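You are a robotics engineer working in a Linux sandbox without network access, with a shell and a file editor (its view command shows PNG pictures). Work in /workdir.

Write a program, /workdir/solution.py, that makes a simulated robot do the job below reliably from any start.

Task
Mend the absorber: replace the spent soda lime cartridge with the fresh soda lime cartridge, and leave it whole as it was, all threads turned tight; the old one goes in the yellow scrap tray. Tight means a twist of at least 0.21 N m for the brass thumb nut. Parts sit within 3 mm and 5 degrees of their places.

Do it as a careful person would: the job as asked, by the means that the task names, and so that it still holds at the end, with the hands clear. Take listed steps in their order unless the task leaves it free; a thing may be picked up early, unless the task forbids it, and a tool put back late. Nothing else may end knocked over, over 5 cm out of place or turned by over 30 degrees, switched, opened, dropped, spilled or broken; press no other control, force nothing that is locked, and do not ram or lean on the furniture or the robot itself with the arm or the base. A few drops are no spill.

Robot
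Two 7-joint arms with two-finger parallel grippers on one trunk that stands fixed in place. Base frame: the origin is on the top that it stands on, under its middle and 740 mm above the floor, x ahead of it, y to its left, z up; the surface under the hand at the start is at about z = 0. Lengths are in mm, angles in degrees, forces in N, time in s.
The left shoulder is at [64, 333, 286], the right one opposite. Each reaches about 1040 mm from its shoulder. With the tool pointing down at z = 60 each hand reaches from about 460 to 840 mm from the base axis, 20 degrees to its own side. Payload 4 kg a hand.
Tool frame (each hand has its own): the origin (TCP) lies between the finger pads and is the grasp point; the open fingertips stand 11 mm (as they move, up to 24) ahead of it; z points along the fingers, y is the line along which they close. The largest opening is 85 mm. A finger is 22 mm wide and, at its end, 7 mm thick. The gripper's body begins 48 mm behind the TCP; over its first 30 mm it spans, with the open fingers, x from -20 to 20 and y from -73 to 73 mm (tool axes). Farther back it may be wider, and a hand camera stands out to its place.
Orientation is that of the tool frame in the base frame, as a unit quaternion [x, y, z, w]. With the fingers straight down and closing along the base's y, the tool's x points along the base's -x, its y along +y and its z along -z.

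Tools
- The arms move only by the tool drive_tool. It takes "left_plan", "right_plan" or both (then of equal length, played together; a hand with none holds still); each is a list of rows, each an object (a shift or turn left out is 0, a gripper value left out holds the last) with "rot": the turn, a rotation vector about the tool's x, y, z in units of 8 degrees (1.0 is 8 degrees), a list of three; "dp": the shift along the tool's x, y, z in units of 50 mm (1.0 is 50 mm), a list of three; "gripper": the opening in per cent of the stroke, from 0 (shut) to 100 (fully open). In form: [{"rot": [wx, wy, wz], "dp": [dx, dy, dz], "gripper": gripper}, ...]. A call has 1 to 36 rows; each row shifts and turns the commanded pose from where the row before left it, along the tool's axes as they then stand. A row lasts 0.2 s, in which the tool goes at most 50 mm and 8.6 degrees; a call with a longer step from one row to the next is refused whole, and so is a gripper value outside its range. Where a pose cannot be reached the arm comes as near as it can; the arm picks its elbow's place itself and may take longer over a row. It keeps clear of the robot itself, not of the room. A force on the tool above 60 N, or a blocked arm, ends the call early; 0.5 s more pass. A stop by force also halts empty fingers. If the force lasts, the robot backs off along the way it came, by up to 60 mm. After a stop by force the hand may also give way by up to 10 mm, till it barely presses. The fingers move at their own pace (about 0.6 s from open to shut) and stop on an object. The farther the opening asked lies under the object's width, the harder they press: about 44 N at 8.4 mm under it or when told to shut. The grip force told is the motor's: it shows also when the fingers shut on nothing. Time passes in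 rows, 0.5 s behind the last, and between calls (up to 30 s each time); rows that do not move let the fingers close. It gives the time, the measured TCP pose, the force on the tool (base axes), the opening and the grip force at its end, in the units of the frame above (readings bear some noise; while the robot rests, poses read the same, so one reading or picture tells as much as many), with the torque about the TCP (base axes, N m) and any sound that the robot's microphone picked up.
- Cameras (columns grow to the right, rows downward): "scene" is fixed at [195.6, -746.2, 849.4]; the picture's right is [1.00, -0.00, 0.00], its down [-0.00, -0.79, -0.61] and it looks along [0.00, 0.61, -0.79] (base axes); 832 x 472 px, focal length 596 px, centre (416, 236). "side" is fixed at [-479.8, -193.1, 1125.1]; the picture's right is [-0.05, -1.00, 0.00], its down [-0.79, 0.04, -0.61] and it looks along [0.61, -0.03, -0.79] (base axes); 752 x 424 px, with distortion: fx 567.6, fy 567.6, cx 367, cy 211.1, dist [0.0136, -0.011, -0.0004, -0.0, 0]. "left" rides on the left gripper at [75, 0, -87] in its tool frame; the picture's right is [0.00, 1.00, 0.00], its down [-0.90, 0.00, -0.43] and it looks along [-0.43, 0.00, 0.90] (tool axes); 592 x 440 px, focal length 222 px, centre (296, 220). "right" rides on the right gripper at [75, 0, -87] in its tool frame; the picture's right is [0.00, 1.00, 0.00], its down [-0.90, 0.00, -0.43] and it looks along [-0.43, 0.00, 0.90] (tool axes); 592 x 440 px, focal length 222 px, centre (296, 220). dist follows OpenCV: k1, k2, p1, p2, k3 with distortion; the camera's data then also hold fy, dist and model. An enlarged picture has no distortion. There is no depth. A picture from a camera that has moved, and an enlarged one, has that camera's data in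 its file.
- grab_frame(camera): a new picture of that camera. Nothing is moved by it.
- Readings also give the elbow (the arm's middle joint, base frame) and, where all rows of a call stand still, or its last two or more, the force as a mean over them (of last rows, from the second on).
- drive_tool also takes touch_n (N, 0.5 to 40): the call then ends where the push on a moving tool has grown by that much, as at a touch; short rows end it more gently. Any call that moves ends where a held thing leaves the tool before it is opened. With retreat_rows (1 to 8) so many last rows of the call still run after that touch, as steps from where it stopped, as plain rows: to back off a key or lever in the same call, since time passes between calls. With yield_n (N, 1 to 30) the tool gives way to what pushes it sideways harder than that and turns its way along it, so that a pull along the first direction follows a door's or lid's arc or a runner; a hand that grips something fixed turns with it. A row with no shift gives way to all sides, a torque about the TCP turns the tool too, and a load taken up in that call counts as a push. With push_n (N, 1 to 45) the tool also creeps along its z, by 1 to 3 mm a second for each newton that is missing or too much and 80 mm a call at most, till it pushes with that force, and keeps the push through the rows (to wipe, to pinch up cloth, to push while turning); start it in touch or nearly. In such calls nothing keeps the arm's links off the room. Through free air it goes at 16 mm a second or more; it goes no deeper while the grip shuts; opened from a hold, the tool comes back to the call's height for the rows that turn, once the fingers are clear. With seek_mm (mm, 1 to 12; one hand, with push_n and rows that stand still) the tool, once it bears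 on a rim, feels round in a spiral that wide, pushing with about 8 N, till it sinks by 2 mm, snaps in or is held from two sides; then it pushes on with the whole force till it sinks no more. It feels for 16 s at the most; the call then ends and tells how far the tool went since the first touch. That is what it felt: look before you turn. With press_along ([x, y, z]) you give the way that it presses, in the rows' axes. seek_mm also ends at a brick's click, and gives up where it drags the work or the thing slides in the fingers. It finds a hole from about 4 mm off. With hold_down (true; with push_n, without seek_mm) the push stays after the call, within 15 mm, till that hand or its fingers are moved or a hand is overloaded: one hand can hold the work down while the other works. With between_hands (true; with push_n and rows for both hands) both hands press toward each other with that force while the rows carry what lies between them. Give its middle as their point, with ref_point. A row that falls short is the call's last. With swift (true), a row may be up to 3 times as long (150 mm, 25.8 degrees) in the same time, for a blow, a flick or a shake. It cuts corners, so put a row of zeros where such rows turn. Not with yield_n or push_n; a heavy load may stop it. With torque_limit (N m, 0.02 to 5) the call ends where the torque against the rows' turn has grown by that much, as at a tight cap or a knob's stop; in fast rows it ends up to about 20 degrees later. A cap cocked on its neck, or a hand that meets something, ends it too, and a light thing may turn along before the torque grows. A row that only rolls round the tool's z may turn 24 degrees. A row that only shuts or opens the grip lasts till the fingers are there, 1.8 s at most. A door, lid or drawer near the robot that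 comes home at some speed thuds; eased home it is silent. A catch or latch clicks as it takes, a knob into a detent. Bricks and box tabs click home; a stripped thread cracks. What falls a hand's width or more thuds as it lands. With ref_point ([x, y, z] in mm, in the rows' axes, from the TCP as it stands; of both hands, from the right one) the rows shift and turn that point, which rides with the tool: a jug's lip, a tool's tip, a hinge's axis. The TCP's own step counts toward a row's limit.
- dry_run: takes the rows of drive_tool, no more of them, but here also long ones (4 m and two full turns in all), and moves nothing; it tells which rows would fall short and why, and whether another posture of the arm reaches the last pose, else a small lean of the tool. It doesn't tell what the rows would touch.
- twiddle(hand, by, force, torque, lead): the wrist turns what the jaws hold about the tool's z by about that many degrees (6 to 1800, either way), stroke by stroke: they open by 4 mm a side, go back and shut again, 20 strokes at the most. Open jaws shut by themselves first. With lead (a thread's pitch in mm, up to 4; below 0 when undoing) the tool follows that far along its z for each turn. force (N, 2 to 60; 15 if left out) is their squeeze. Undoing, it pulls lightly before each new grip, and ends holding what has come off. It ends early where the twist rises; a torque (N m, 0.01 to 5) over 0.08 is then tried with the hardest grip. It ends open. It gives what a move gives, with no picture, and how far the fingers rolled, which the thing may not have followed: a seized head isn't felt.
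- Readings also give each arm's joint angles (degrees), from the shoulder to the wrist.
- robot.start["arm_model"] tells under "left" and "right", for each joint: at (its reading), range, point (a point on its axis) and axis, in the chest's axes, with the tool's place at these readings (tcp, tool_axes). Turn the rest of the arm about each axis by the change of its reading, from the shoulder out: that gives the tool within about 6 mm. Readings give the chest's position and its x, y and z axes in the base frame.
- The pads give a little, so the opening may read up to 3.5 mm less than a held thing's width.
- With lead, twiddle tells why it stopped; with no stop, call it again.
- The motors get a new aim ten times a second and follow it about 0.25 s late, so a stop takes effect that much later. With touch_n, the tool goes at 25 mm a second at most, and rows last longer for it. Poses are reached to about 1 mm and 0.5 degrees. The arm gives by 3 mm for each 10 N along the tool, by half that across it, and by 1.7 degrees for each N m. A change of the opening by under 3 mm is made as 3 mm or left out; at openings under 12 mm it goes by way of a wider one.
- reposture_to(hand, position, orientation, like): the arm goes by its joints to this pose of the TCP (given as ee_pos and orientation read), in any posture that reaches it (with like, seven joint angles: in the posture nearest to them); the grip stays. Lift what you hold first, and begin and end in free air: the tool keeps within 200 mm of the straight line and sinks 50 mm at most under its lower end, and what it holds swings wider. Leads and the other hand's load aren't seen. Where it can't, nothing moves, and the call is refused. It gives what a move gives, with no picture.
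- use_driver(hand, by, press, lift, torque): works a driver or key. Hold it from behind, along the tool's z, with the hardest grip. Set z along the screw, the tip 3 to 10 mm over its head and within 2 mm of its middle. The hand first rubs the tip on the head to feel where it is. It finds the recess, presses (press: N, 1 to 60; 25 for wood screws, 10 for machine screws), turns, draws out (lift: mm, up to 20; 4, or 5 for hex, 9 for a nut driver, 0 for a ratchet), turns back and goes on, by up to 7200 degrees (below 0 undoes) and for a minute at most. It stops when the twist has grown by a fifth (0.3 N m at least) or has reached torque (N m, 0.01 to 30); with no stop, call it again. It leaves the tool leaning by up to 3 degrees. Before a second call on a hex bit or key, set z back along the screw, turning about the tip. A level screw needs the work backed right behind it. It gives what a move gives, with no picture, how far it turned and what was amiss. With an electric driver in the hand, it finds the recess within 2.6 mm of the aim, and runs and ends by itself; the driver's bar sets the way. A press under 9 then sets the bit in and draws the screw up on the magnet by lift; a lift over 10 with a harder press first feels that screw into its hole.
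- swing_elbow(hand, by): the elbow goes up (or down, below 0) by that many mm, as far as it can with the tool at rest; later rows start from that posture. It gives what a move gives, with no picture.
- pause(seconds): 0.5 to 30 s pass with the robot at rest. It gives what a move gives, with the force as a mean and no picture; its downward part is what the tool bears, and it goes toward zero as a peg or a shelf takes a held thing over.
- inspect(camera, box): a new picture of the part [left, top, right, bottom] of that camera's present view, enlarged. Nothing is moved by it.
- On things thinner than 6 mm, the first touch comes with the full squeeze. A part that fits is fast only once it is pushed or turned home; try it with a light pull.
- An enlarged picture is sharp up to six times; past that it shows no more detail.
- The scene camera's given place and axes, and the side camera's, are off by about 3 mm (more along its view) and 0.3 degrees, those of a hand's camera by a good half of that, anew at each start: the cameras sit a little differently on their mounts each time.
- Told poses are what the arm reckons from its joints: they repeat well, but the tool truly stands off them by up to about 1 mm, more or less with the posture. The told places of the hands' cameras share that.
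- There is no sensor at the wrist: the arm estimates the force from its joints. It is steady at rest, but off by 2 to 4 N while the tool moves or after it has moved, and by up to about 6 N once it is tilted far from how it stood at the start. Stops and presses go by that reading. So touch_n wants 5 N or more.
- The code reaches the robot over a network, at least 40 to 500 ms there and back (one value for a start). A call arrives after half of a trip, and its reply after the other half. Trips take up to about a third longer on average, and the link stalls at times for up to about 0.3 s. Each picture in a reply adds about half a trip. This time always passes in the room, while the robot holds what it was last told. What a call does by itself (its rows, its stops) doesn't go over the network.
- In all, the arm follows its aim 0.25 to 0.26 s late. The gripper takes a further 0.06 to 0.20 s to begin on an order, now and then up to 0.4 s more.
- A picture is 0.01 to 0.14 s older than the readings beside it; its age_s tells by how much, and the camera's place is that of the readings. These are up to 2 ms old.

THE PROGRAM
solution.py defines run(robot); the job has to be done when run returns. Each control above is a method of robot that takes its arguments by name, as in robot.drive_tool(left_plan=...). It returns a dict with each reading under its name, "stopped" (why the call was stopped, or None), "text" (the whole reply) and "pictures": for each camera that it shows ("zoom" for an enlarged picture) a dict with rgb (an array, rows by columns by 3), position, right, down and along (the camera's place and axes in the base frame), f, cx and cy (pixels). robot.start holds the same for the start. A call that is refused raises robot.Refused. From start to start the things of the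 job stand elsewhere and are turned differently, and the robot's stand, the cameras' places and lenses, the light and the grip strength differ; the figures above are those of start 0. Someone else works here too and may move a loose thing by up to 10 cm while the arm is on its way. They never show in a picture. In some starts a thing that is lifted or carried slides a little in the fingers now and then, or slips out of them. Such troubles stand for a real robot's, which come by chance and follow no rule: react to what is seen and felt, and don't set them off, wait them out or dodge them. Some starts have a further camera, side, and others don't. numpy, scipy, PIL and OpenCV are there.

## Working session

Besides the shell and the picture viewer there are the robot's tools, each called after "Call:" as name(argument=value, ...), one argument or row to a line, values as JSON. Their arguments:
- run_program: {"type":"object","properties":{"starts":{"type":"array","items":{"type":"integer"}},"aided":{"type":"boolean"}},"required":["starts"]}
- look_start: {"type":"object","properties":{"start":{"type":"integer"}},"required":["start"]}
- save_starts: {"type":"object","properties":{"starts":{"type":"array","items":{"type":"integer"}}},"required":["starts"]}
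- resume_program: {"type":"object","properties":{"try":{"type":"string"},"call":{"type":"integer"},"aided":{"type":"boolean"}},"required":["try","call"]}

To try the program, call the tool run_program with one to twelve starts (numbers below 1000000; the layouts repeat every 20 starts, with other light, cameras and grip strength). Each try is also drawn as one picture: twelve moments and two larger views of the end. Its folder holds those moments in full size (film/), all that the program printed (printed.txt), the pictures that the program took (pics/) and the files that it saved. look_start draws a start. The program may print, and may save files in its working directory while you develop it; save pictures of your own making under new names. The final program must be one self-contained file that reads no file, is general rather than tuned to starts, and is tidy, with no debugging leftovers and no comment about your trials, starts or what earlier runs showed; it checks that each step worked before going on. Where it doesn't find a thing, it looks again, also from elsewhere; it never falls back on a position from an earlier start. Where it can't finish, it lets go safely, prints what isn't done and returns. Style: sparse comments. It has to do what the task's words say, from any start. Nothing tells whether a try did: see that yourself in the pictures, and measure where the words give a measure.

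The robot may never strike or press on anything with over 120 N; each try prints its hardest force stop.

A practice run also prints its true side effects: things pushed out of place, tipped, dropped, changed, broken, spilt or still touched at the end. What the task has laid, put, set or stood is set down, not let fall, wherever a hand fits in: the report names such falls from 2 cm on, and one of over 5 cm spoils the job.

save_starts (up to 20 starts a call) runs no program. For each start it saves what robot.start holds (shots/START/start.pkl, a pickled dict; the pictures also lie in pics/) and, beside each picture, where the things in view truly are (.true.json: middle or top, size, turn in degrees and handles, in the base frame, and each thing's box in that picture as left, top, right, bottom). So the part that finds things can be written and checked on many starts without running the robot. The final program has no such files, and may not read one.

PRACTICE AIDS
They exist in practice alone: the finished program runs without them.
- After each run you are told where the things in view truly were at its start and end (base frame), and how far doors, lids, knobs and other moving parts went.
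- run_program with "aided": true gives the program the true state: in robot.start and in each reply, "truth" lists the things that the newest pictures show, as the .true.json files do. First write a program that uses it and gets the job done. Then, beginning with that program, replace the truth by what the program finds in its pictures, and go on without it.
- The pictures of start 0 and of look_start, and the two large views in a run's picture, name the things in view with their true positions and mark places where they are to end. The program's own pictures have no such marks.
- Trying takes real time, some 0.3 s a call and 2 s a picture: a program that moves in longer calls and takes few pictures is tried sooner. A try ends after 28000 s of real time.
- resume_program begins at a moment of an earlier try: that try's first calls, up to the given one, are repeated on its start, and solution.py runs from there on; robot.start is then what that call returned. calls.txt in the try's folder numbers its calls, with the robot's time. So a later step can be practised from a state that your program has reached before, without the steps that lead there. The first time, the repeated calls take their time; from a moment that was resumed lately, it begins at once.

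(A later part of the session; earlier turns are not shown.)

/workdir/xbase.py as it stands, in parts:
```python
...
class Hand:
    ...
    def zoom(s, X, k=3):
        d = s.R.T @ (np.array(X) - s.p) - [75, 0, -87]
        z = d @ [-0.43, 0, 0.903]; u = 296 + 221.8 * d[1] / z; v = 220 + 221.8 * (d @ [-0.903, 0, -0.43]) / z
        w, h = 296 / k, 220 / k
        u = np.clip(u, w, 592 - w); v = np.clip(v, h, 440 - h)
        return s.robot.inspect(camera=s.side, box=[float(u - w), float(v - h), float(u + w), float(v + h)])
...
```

View /workdir/v/end020.png

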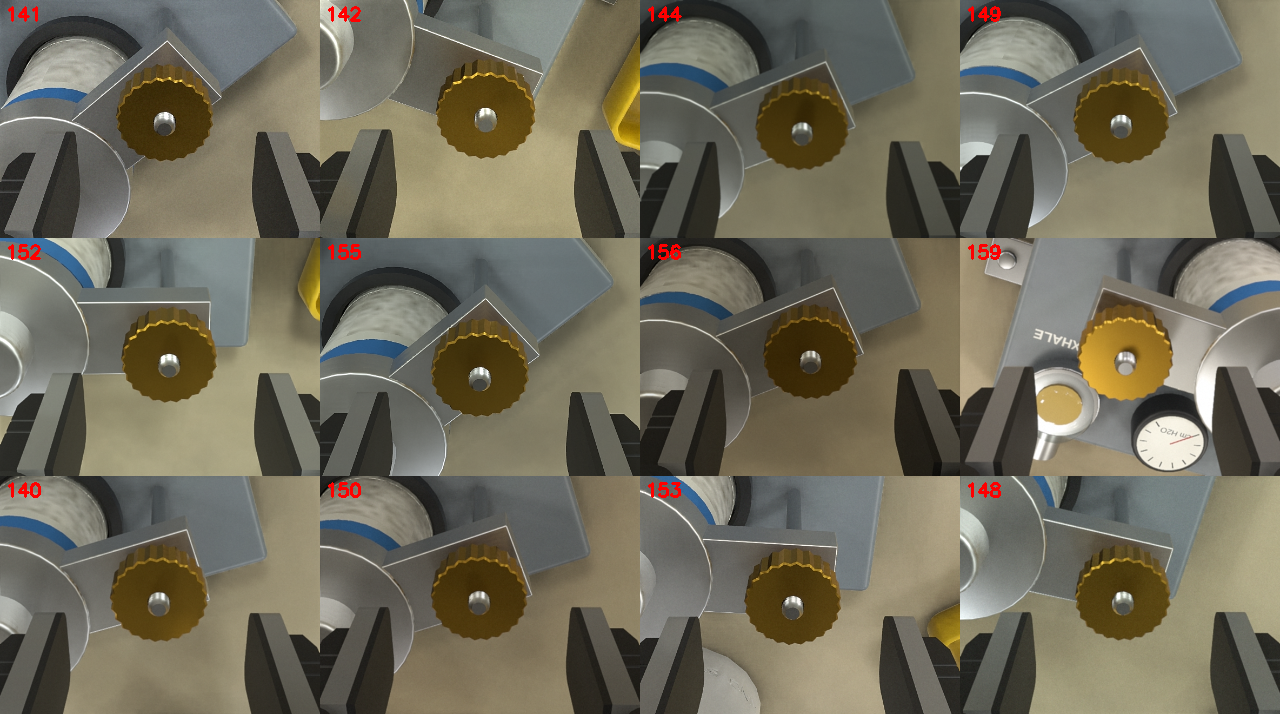

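View /workdir/v/set020.png

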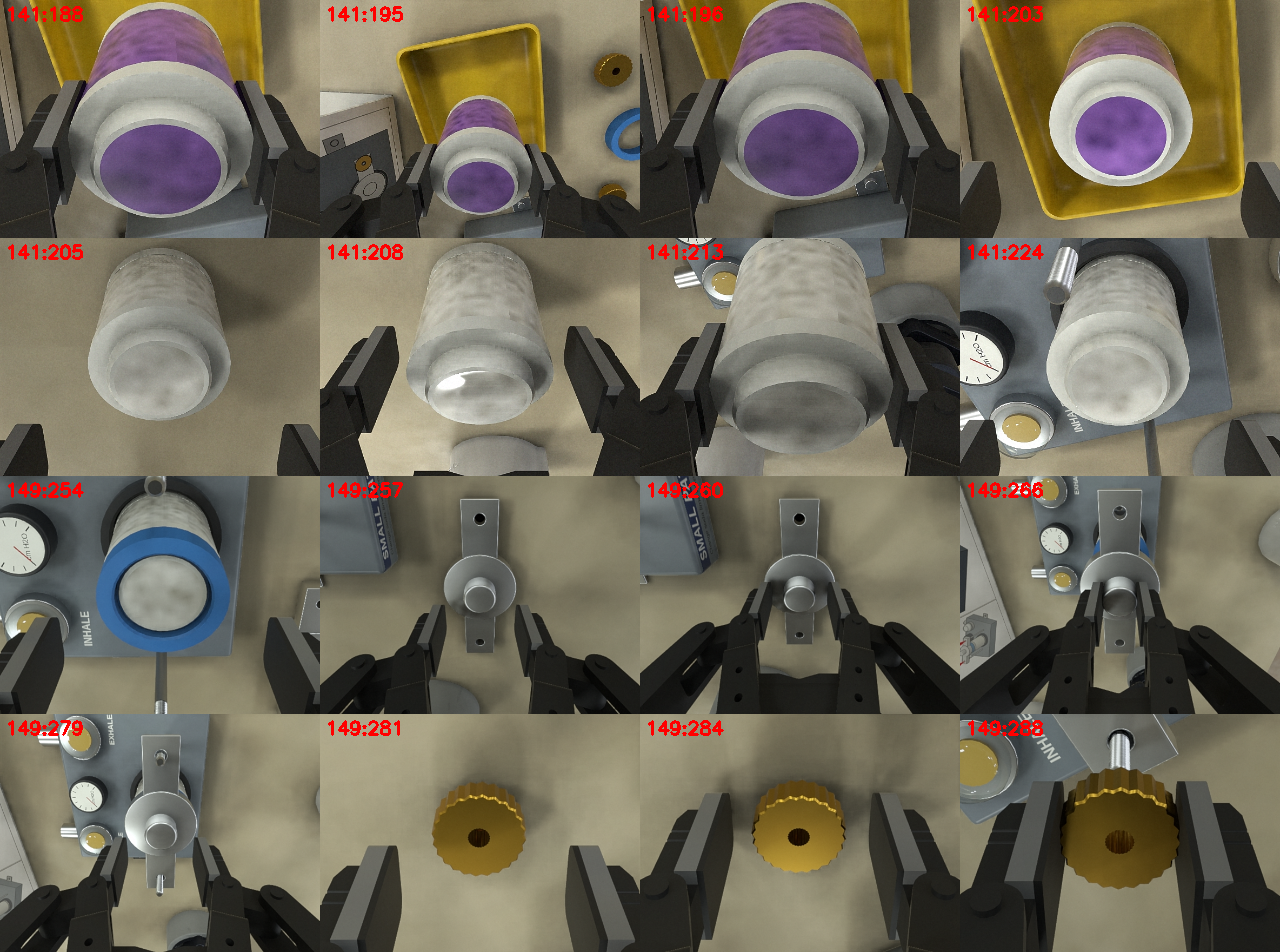

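Call:
run_program(
  starts=[163,165,166,167,171,174,177,178,183,187,191,193],
)

```text
start 163: the program ran to its end; ended at 953 s after 360 calls; force stops 0; side effects: none; picture: runs/021_start163/film.png
truly, at the start (base frame, mm): fresh soda lime cartridge middle [23.0, -126.0, 34.0], turned -30.0 degrees; seal ring middle [136.0, -118.0, 96.0], turned -45.0 degrees; clamp lid middle [136.0, -118.0, 116.0], turned -45.0 degrees; brass thumb nut middle [98.0, -80.0, 121.0], turned -45.0 degrees; brass thumb nut middle [175.0, -156.0, 121.0], turned -45.0 degrees; spent soda lime cartridge middle [136.0, -118.0, 64.0], turned -45.0 degrees; yellow scrap tray top [299.0, -253.0, 4.0], turned -48.0 degrees; leaflet middle [408.0, 39.0, 133.0], turned -54.0 degrees; scrap tray middle [299.0, -253.0, 15.0], turned -48.0 degrees
truly, at the end (base frame, mm): fresh soda lime cartridge middle [137.0, -119.0, 64.0], turned 89.0 degrees; seal ring middle [137.0, -119.0, 96.0], turned -30.0 degrees; clamp lid middle [136.0, -118.0, 116.0], turned -46.0 degrees; brass thumb nut middle [98.0, -80.0, 122.0], turned 27.0 degrees; brass thumb nut middle [175.0, -156.0, 121.0], turned -32.0 degrees; spent soda lime cartridge middle [299.0, -253.0, 38.0], turned -30.0 degrees; yellow scrap tray top [299.0, -253.0, 4.0], turned -48.0 degrees; scrap tray middle [299.0, -253.0, 15.0], turned -48.0 degrees; leaflet middle [408.0, 39.0, 133.0], turned -54.0 degrees
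done: find the absorber, the tray and the fresh cartridge
done: take off the first nut
done: take off the second nut
done: take off the lid
done: take off the seal ring
done: put the spent cartridge in the tray
done: seat the fresh cartridge
done: put the seal ring back
done: put the lid back
done: run the first nut down
done: run the second nut down
done: tighten the second nut
done: tighten the first nut
done: check the second nut

start 165: the program ran to its end; ended at 826 s after 360 calls; force stops 0; side effects: none; picture: runs/021_start165/film.png
truly, at the start (base frame, mm): fresh soda lime cartridge middle [108.0, -175.0, 34.0], turned -123.0 degrees; seal ring middle [207.0, -118.0, 96.0], turned -45.0 degrees; clamp lid middle [207.0, -118.0, 116.0], turned -45.0 degrees; brass thumb nut middle [169.0, -80.0, 121.0], turned -45.0 degrees; brass thumb nut middle [245.0, -156.0, 121.0], turned -45.0 degrees; spent soda lime cartridge middle [207.0, -118.0, 64.0], turned -45.0 degrees; yellow scrap tray top [290.0, -341.0, 4.0], turned -81.0 degrees; leaflet middle [408.0, 58.0, 133.0], turned -36.0 degrees; scrap tray middle [290.0, -341.0, 15.0], turned -81.0 degrees; leaflet middle [639.0, 313.0, 133.0], turned 135.0 degrees
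truly, at the end (base frame, mm): fresh soda lime cartridge middle [208.0, -119.0, 64.0], turned -31.0 degrees; seal ring middle [208.0, -119.0, 96.0], turned -46.0 degrees; clamp lid middle [207.0, -119.0, 116.0], turned -45.0 degrees; brass thumb nut middle [169.0, -80.0, 122.0], turned 120.0 degrees; brass thumb nut middle [245.0, -156.0, 121.0], turned -16.0 degrees; spent soda lime cartridge middle [290.0, -341.0, 38.0], turned -45.0 degrees; yellow scrap tray top [290.0, -341.0, 4.0], turned -81.0 degrees; leaflet middle [408.0, 58.0, 133.0], turned -36.0 degrees; scrap tray middle [290.0, -341.0, 15.0], turned -81.0 degrees
done: find the absorber, the tray and the fresh cartridge
done: take off the first nut
done: take off the second nut
done: take off the lid
done: take off the seal ring
done: put the spent cartridge in the tray
done: seat the fresh cartridge
done: put the seal ring back
done: put the lid back
done: run the first nut down
done: run the second nut down
done: tighten the second nut
done: tighten the first nut
done: check the second nut

start 166: the program ran to its end; ended at 962 s after 361 calls; force stops 0; side effects: none; picture: runs/021_start166/film.png
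truly, at the start (base frame, mm): fresh soda lime cartridge middle [141.0, -228.0, 34.0], turned 161.0 degrees; seal ring middle [243.0, -153.0, 96.0], turned -45.0 degrees; clamp lid middle [243.0, -153.0, 116.0], turned -45.0 degrees; brass thumb nut middle [204.0, -115.0, 121.0], turned -45.0 degrees; brass thumb nut middle [281.0, -192.0, 121.0], turned -45.0 degrees; spent soda lime cartridge middle [243.0, -153.0, 64.0], turned -45.0 degrees; yellow scrap tray top [439.0, -307.0, 4.0], turned -14.0 degrees; leaflet middle [387.0, 49.0, 133.0], turned -46.0 degrees; scrap tray middle [439.0, -307.0, 15.0], turned -14.0 degrees
truly, at the end (base frame, mm): fresh soda lime cartridge middle [243.0, -154.0, 64.0], turned 146.0 degrees; seal ring middle [244.0, -154.0, 96.0], turned -60.0 degrees; clamp lid middle [243.0, -154.0, 116.0], turned -45.0 degrees; brass thumb nut middle [204.0, -115.0, 122.0], turned 137.0 degrees; brass thumb nut middle [281.0, -192.0, 121.0], turned -50.0 degrees; spent soda lime cartridge middle [438.0, -306.0, 38.0], turned -30.0 degrees; yellow scrap tray top [439.0, -307.0, 4.0], turned -14.0 degrees; leaflet middle [387.0, 49.0, 133.0], turned -46.0 degrees; scrap tray middle [439.0, -307.0, 15.0], turned -14.0 degrees
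done: find the absorber, the tray and the fresh cartridge
done: take off the first nut
done: take off the second nut
done: take off the lid
done: take off the seal ring
done: put the spent cartridge in the tray
done: seat the fresh cartridge
done: put the seal ring back
done: put the lid back
done: run the first nut down
done: run the second nut down
done: tighten the second nut
done: tighten the first nut
done: check the second nut

start 167: the program ran to its end; ended at 874 s after 380 calls; force stops 0; side effects: none; picture: runs/021_start167/film.png
truly, at the start (base frame, mm): fresh soda lime cartridge middle [235.0, -33.0, 34.0], turned 120.0 degrees; seal ring middle [263.0, -180.0, 96.0], turned -90.0 degrees; clamp lid middle [263.0, -180.0, 116.0], turned -90.0 degrees; brass thumb nut middle [263.0, -126.0, 121.0], turned -90.0 degrees; brass thumb nut middle [263.0, -234.0, 121.0], turned -90.0 degrees; spent soda lime cartridge middle [263.0, -180.0, 64.0], turned -90.0 degrees; yellow scrap tray top [210.0, -429.0, 4.0], turned -70.0 degrees; leaflet middle [531.0, -51.0, 133.0], turned -90.0 degrees; scrap tray middle [210.0, -429.0, 15.0], turned -70.0 degrees
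truly, at the end (base frame, mm): fresh soda lime cartridge middle [263.0, -181.0, 64.0], turned 165.0 degrees; seal ring middle [264.0, -181.0, 96.0], turned -119.0 degrees; clamp lid middle [263.0, -180.0, 116.0], turned -90.0 degrees; brass thumb nut middle [263.0, -126.0, 122.0], turned -173.0 degrees; brass thumb nut middle [263.0, -234.0, 121.0], turned -27.0 degrees; spent soda lime cartridge middle [211.0, -429.0, 38.0], turned -74.0 degrees; yellow scrap tray top [210.0, -429.0, 4.0], turned -70.0 degrees; scrap tray middle [210.0, -429.0, 15.0], turned -70.0 degrees; leaflet middle [531.0, -51.0, 133.0], turned -90.0 degrees
done: find the absorber, the tray and the fresh cartridge
done: take off the first nut
done: take off the second nut
done: take off the lid
done: take off the seal ring
done: put the spent cartridge in the tray
done: seat the fresh cartridge
done: put the seal ring back
done: put the lid back
done: run the first nut down
done: run the second nut down
done: tighten the second nut
done: tighten the first nut
done: check the second nut

start 171: the program ran to its end; ended at 970 s after 406 calls; force stops 0; side effects: none; picture: runs/021_start171/film.png
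truly, at the start (base frame, mm): fresh soda lime cartridge middle [184.0, 364.0, 34.0], turned 41.0 degrees; seal ring middle [271.0, 182.0, 96.0], turned -135.0 degrees; clamp lid middle [271.0, 182.0, 116.0], turned -135.0 degrees; brass thumb nut middle [309.0, 220.0, 121.0], turned -135.0 degrees; brass thumb nut middle [233.0, 144.0, 121.0], turned -135.0 degrees; spent soda lime cartridge middle [271.0, 182.0, 64.0], turned -135.0 degrees; yellow scrap tray top [141.0, -88.0, 4.0], turned -117.0 degrees; leaflet middle [513.0, 12.0, 133.0], turned -119.0 degrees; scrap tray middle [141.0, -88.0, 15.0], turned -117.0 degrees
truly, at the end (base frame, mm): fresh soda lime cartridge middle [271.0, 182.0, 64.0], turned 131.0 degrees; seal ring middle [271.0, 183.0, 96.0], turned -134.0 degrees; clamp lid middle [271.0, 182.0, 116.0], turned -135.0 degrees; brass thumb nut middle [309.0, 220.0, 122.0], turned 47.0 degrees; brass thumb nut middle [233.0, 144.0, 121.0], turned 114.0 degrees; spent soda lime cartridge middle [140.0, -88.0, 38.0], turned 135.0 degrees; yellow scrap tray top [141.0, -88.0, 4.0], turned -117.0 degrees; leaflet middle [513.0, 12.0, 133.0], turned -119.0 degrees; scrap tray middle [141.0, -88.0, 15.0], turned -117.0 degrees
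done: find the absorber, the tray and the fresh cartridge
done: take off the first nut
done: take off the second nut
done: take off the lid
done: take off the seal ring
done: put the spent cartridge in the tray
done: seat the fresh cartridge
done: put the seal ring back
done: put the lid back
done: run the first nut down
thumb nut: the thumb nut is not where it was
done: run the second nut down
done: tighten the second nut
done: tighten the first nut
done: check the second nut

start 174: the program ran to its end; ended at 824 s after 358 calls; force stops 0; side effects: none; picture: runs/021_start174/film.png
truly, at the start (base frame, mm): fresh soda lime cartridge middle [117.0, 122.0, 34.0], turned -176.0 degrees; seal ring middle [172.0, -83.0, 96.0], turned -45.0 degrees; clamp lid middle [172.0, -83.0, 116.0], turned -45.0 degrees; brass thumb nut middle [134.0, -45.0, 121.0], turned -45.0 degrees; brass thumb nut middle [210.0, -121.0, 121.0], turned -45.0 degrees; spent soda lime cartridge middle [172.0, -83.0, 64.0], turned -45.0 degrees; yellow scrap tray top [316.0, -299.0, 4.0], turned -35.0 degrees; leaflet middle [414.0, 55.0, 133.0], turned -44.0 degrees; scrap tray middle [316.0, -299.0, 15.0], turned -35.0 degrees
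truly, at the end (base frame, mm): fresh soda lime cartridge middle [172.0, -83.0, 64.0], turned -161.0 degrees; seal ring middle [172.0, -84.0, 96.0], turned -43.0 degrees; clamp lid middle [171.0, -82.0, 116.0], turned -45.0 degrees; brass thumb nut middle [134.0, -45.0, 122.0], turned 123.0 degrees; brass thumb nut middle [210.0, -121.0, 121.0], turned -148.0 degrees; spent soda lime cartridge middle [317.0, -301.0, 38.0], turned -45.0 degrees; yellow scrap tray top [316.0, -299.0, 4.0], turned -35.0 degrees; leaflet middle [414.0, 55.0, 133.0], turned -44.0 degrees; scrap tray middle [316.0, -299.0, 15.0], turned -35.0 degrees
done: find the absorber, the tray and the fresh cartridge
done: take off the first nut
done: take off the second nut
done: take off the lid
done: take off the seal ring
done: put the spent cartridge in the tray
done: seat the fresh cartridge
done: put the seal ring back
done: put the lid back
done: run the first nut down
done: run the second nut down
done: tighten the second nut
done: tighten the first nut
done: check the second nut

start 177: the program ran to its end; ended at 902 s after 363 calls; force stops 0; side effects: none; picture: runs/021_start177/film.png
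truly, at the start (base frame, mm): fresh soda lime cartridge middle [210.0, -45.0, 34.0], turned 140.0 degrees; seal ring middle [263.0, -180.0, 96.0], turned -90.0 degrees; clamp lid middle [263.0, -180.0, 116.0], turned -90.0 degrees; brass thumb nut middle [263.0, -126.0, 121.0], turned -90.0 degrees; brass thumb nut middle [263.0, -234.0, 121.0], turned -90.0 degrees; spent soda lime cartridge middle [263.0, -180.0, 64.0], turned -90.0 degrees; yellow scrap tray top [269.0, -432.0, 4.0], turned -113.0 degrees; leaflet middle [557.0, -248.0, 133.0], turned -106.0 degrees; scrap tray middle [269.0, -432.0, 15.0], turned -113.0 degrees
truly, at the end (base frame, mm): fresh soda lime cartridge middle [262.0, -180.0, 64.0], turned 173.0 degrees; seal ring middle [262.0, -181.0, 96.0], turned -73.0 degrees; clamp lid middle [264.0, -180.0, 116.0], turned -90.0 degrees; brass thumb nut middle [263.0, -126.0, 122.0], turned -169.0 degrees; brass thumb nut middle [263.0, -234.0, 121.0], turned -151.0 degrees; spent soda lime cartridge middle [268.0, -434.0, 38.0], turned -165.0 degrees; yellow scrap tray top [269.0, -432.0, 4.0], turned -113.0 degrees; scrap tray middle [269.0, -432.0, 15.0], turned -113.0 degrees; leaflet middle [557.0, -248.0, 133.0], turned -106.0 degrees
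done: find the absorber, the tray and the fresh cartridge
done: take off the first nut
done: take off the second nut
done: take off the lid
done: take off the seal ring
done: put the spent cartridge in the tray
done: seat the fresh cartridge
done: put the seal ring back
done: put the lid back
done: run the first nut down
done: run the second nut down
done: tighten the second nut
done: tighten the first nut
done: check the second nut

start 178: the program ran to its end; ended at 858 s after 362 calls; force stops 0; side effects: none; picture: runs/021_start178/film.png
truly, at the start (base frame, mm): fresh soda lime cartridge middle [145.0, 38.0, 34.0], turned -43.0 degrees; seal ring middle [243.0, -153.0, 96.0], turned -45.0 degrees; clamp lid middle [243.0, -153.0, 116.0], turned -45.0 degrees; brass thumb nut middle [204.0, -115.0, 121.0], turned -45.0 degrees; brass thumb nut middle [281.0, -192.0, 121.0], turned -45.0 degrees; spent soda lime cartridge middle [243.0, -153.0, 64.0], turned -45.0 degrees; yellow scrap tray top [415.0, -369.0, 4.0], turned -45.0 degrees; leaflet middle [436.0, 85.0, 133.0], turned -61.0 degrees; scrap tray middle [415.0, -369.0, 15.0], turned -45.0 degrees
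truly, at the end (base frame, mm): fresh soda lime cartridge middle [242.0, -153.0, 64.0], turned -59.0 degrees; seal ring middle [243.0, -153.0, 96.0], turned -45.0 degrees; clamp lid middle [242.0, -154.0, 116.0], turned -45.0 degrees; brass thumb nut middle [204.0, -115.0, 122.0], turned -11.0 degrees; brass thumb nut middle [281.0, -192.0, 121.0], turned 36.0 degrees; spent soda lime cartridge middle [415.0, -370.0, 38.0], turned -91.0 degrees; yellow scrap tray top [415.0, -369.0, 4.0], turned -45.0 degrees; scrap tray middle [415.0, -369.0, 15.0], turned -45.0 degrees; leaflet middle [436.0, 85.0, 133.0], turned -61.0 degrees
done: find the absorber, the tray and the fresh cartridge
done: take off the first nut
done: take off the second nut
done: take off the lid
done: take off the seal ring
done: put the spent cartridge in the tray
done: seat the fresh cartridge
done: put the seal ring back
done: put the lid back
done: run the first nut down
done: run the second nut down
done: tighten the second nut
done: tighten the first nut
done: check the second nut

start 183: the program ran to its end; ended at 990 s after 396 calls; force stops 0; side effects: none; picture: runs/021_start183/film.png
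truly, at the start (base frame, mm): fresh soda lime cartridge middle [23.0, -126.0, 34.0], turned -30.0 degrees; seal ring middle [136.0, -118.0, 96.0], turned -45.0 degrees; clamp lid middle [136.0, -118.0, 116.0], turned -45.0 degrees; brass thumb nut middle [98.0, -80.0, 121.0], turned -45.0 degrees; brass thumb nut middle [175.0, -156.0, 121.0], turned -45.0 degrees; spent soda lime cartridge middle [136.0, -118.0, 64.0], turned -45.0 degrees; yellow scrap tray top [299.0, -253.0, 4.0], turned -48.0 degrees; leaflet middle [408.0, 39.0, 133.0], turned -54.0 degrees
truly, at the end (base frame, mm): fresh soda lime cartridge middle [137.0, -119.0, 64.0], turned 91.0 degrees; seal ring middle [136.0, -119.0, 96.0], turned -15.0 degrees; clamp lid middle [136.0, -118.0, 116.0], turned -46.0 degrees; brass thumb nut middle [98.0, -80.0, 122.0], turned -94.0 degrees; brass thumb nut middle [175.0, -156.0, 121.0], turned -89.0 degrees; spent soda lime cartridge middle [298.0, -252.0, 38.0], turned -30.0 degrees; yellow scrap tray top [299.0, -253.0, 4.0], turned -48.0 degrees; scrap tray middle [299.0, -253.0, 15.0], turned -48.0 degrees; leaflet middle [408.0, 39.0, 133.0], turned -54.0 degrees
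done: find the absorber, the tray and the fresh cartridge
done: take off the first nut
done: take off the second nut
done: take off the lid
done: take off the seal ring
done: put the spent cartridge in the tray
done: seat the fresh cartridge
done: put the seal ring back
done: put the lid back
thumb nut: the thumb nut did not come up
done: run the first nut down
done: run the second nut down
done: tighten the second nut
done: tighten the first nut
done: check the second nut

start 187: the program ran to its end; ended at 1065 s after 394 calls; force stops 0; side effects: none; picture: runs/021_start187/film.png
truly, at the start (base frame, mm): fresh soda lime cartridge middle [235.0, -33.0, 34.0], turned 120.0 degrees; seal ring middle [263.0, -180.0, 96.0], turned -90.0 degrees; clamp lid middle [263.0, -180.0, 116.0], turned -90.0 degrees; brass thumb nut middle [263.0, -126.0, 121.0], turned -90.0 degrees; brass thumb nut middle [263.0, -234.0, 121.0], turned -90.0 degrees; spent soda lime cartridge middle [263.0, -180.0, 64.0], turned -90.0 degrees; yellow scrap tray top [210.0, -429.0, 4.0], turned -70.0 degrees; leaflet middle [531.0, -51.0, 133.0], turned -90.0 degrees; scrap tray middle [210.0, -429.0, 15.0], turned -70.0 degrees; leaflet middle [873.0, -180.0, 133.0], turned 90.0 degrees
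truly, at the end (base frame, mm): fresh soda lime cartridge middle [263.0, -181.0, 64.0], turned 165.0 degrees; seal ring middle [264.0, -181.0, 96.0], turned -73.0 degrees; clamp lid middle [262.0, -180.0, 116.0], turned -90.0 degrees; brass thumb nut middle [263.0, -126.0, 122.0], turned -88.0 degrees; brass thumb nut middle [263.0, -234.0, 121.0], turned -86.0 degrees; spent soda lime cartridge middle [211.0, -429.0, 38.0], turned -148.0 degrees; yellow scrap tray top [210.0, -429.0, 4.0], turned -70.0 degrees; scrap tray middle [210.0, -429.0, 15.0], turned -70.0 degrees; leaflet middle [531.0, -51.0, 133.0], turned -90.0 degrees
done: find the absorber, the tray and the fresh cartridge
thumb nut: the thumb nut did not come up
done: take off the first nut
done: take off the second nut
done: take off the lid
done: take off the seal ring
done: put the spent cartridge in the tray
done: seat the fresh cartridge
done: put the seal ring back
done: put the lid back
done: run the first nut down
done: run the second nut down
done: tighten the second nut
done: tighten the first nut
done: check the second nut

start 191: the program ran to its end; ended at 956 s after 372 calls; force stops 0; side effects: none; picture: runs/021_start191/film.png
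truly, at the start (base frame, mm): fresh soda lime cartridge middle [184.0, 364.0, 34.0], turned 41.0 degrees; seal ring middle [271.0, 182.0, 96.0], turned -135.0 degrees; clamp lid middle [271.0, 182.0, 116.0], turned -135.0 degrees; brass thumb nut middle [309.0, 220.0, 121.0], turned -135.0 degrees; brass thumb nut middle [233.0, 144.0, 121.0], turned -135.0 degrees; spent soda lime cartridge middle [271.0, 182.0, 64.0], turned -135.0 degrees; yellow scrap tray top [141.0, -88.0, 4.0], turned -117.0 degrees; leaflet middle [513.0, 12.0, 133.0], turned -119.0 degrees
truly, at the end (base frame, mm): fresh soda lime cartridge middle [270.0, 182.0, 64.0], turned 126.0 degrees; seal ring middle [271.0, 182.0, 96.0], turned -131.0 degrees; clamp lid middle [271.0, 182.0, 116.0], turned -135.0 degrees; brass thumb nut middle [309.0, 220.0, 122.0], turned 8.0 degrees; brass thumb nut middle [233.0, 144.0, 121.0], turned -25.0 degrees; spent soda lime cartridge middle [141.0, -87.0, 38.0], turned 135.0 degrees; yellow scrap tray top [141.0, -88.0, 4.0], turned -117.0 degrees; leaflet middle [513.0, 12.0, 133.0], turned -119.0 degrees; scrap tray middle [141.0, -88.0, 15.0], turned -117.0 degrees
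done: find the absorber, the tray and the fresh cartridge
done: take off the first nut
done: take off the second nut
done: take off the lid
done: take off the seal ring
done: put the spent cartridge in the tray
done: seat the fresh cartridge
seal ring: the seal ring does not go down
done: put the seal ring back
done: put the lid back
done: run the first nut down
done: run the second nut down
done: tighten the second nut
done: tighten the first nut
done: check the second nut

start 193: the program ran to its end; ended at 959 s after 377 calls; force stops 0; side effects: none; picture: runs/021_start193/film.png
truly, at the start (base frame, mm): fresh soda lime cartridge middle [60.0, -84.0, 34.0], turned -48.0 degrees; seal ring middle [172.0, -224.0, 96.0], turned -45.0 degrees; clamp lid middle [172.0, -224.0, 116.0], turned -45.0 degrees; brass thumb nut middle [134.0, -186.0, 121.0], turned -45.0 degrees; brass thumb nut middle [210.0, -262.0, 121.0], turned -45.0 degrees; spent soda lime cartridge middle [172.0, -224.0, 64.0], turned -45.0 degrees; yellow scrap tray top [266.0, -442.0, 4.0], turned -12.0 degrees; leaflet middle [312.0, 30.0, 133.0], turned -39.0 degrees; scrap tray middle [266.0, -442.0, 15.0], turned -12.0 degrees
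truly, at the end (base frame, mm): fresh soda lime cartridge middle [172.0, -225.0, 64.0], turned -64.0 degrees; seal ring middle [172.0, -225.0, 96.0], turned -27.0 degrees; clamp lid middle [172.0, -225.0, 116.0], turned -45.0 degrees; brass thumb nut middle [134.0, -186.0, 122.0], turned 92.0 degrees; brass thumb nut middle [210.0, -262.0, 121.0], turned 38.0 degrees; spent soda lime cartridge middle [266.0, -441.0, 38.0], turned -45.0 degrees; yellow scrap tray top [266.0, -442.0, 4.0], turned -12.0 degrees; scrap tray middle [266.0, -442.0, 15.0], turned -12.0 degrees; leaflet middle [312.0, 30.0, 133.0], turned -39.0 degrees
done: find the absorber, the tray and the fresh cartridge
done: take off the first nut
done: take off the second nut
done: take off the lid
done: take off the seal ring
done: put the spent cartridge in the tray
done: seat the fresh cartridge
done: put the seal ring back
done: put the lid back
done: run the first nut down
done: run the second nut down
done: tighten the second nut
done: tighten the first nut
done: check the second nut
```

```bash
cd /workdir && cat src/a_head.py src/b_model.py src/c_vision.py src/d_arm.py src/e_job.py | cmp - solution.py && echo "final file unchanged"; grep -c twiddle runs/021_start*/calls.txt | cut -d: -f2 | tr '\n' ' '; echo; grep -hv "^done" runs/02[01]_start*/printed.txt | cut -c1-90 | sort | uniq -c; python3 - <<'EOF'
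import glob, cv2, numpy as np
ims=[]
for d in sorted(glob.glob('runs/021_start*')):
    f=sorted(glob.glob(d+'/pics/*zoom.png'))[-1]
    im=cv2.resize(cv2.imread(f),(320,238)); cv2.putText(im,d[-3:],(5,20),0,0.6,(0,0,255),2); ims.append(im)
cv2.imwrite('v/end021.png',np.vstack([np.hstack(ims[i:i+4]) for i in (0,4,8)]))
EOF
```

```text
final file unchanged
7 7 7 7 7 7 7 7 7 7 7 7 
      1 clamp lid: the clamp lid is not where it was
      2 fresh cartridge: stopped in row 10 (left hand): the held thing left the tool; the commande
      1 fresh cartridge: the fresh cartridge is not where it was
      2 seal ring: the seal ring does not go down
      1 seal ring: the seal ring is not where it was
      1 spent cartridge: the spent cartridge does not go down
      2 thumb nut: the thumb nut did not come up
      1 thumb nut: the thumb nut is not where it was
```

View /workdir/v/end021.png

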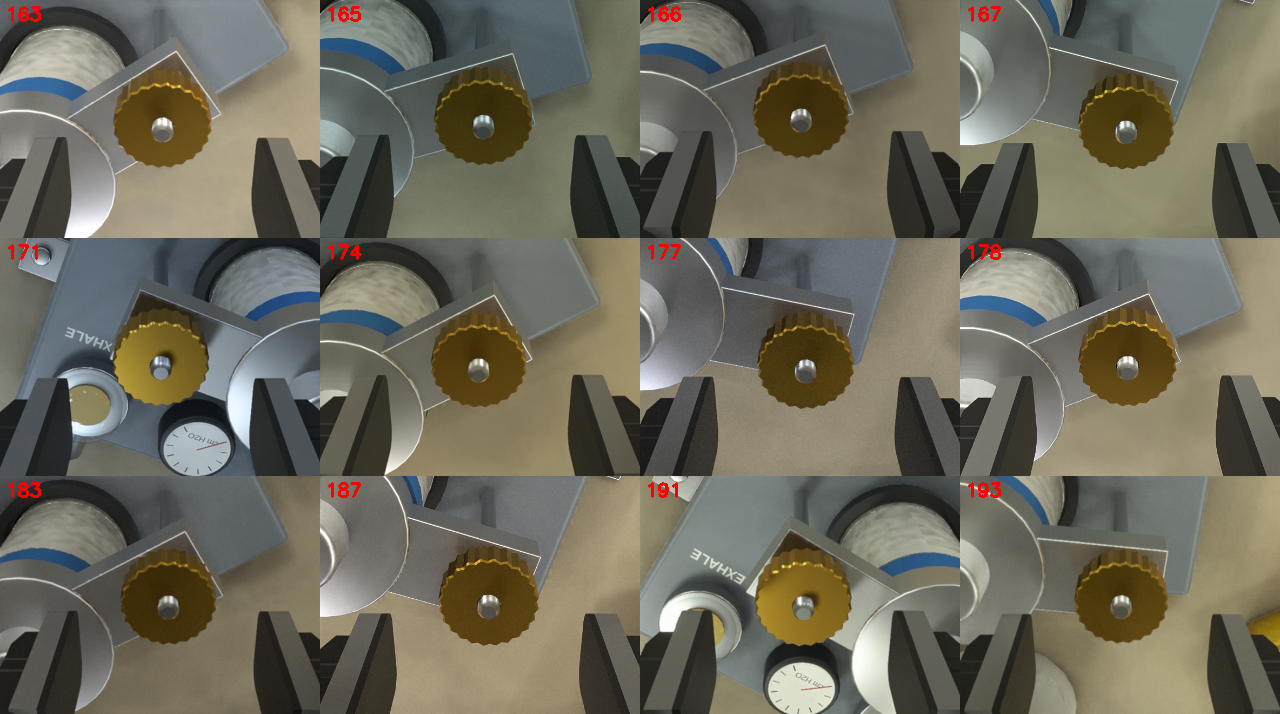

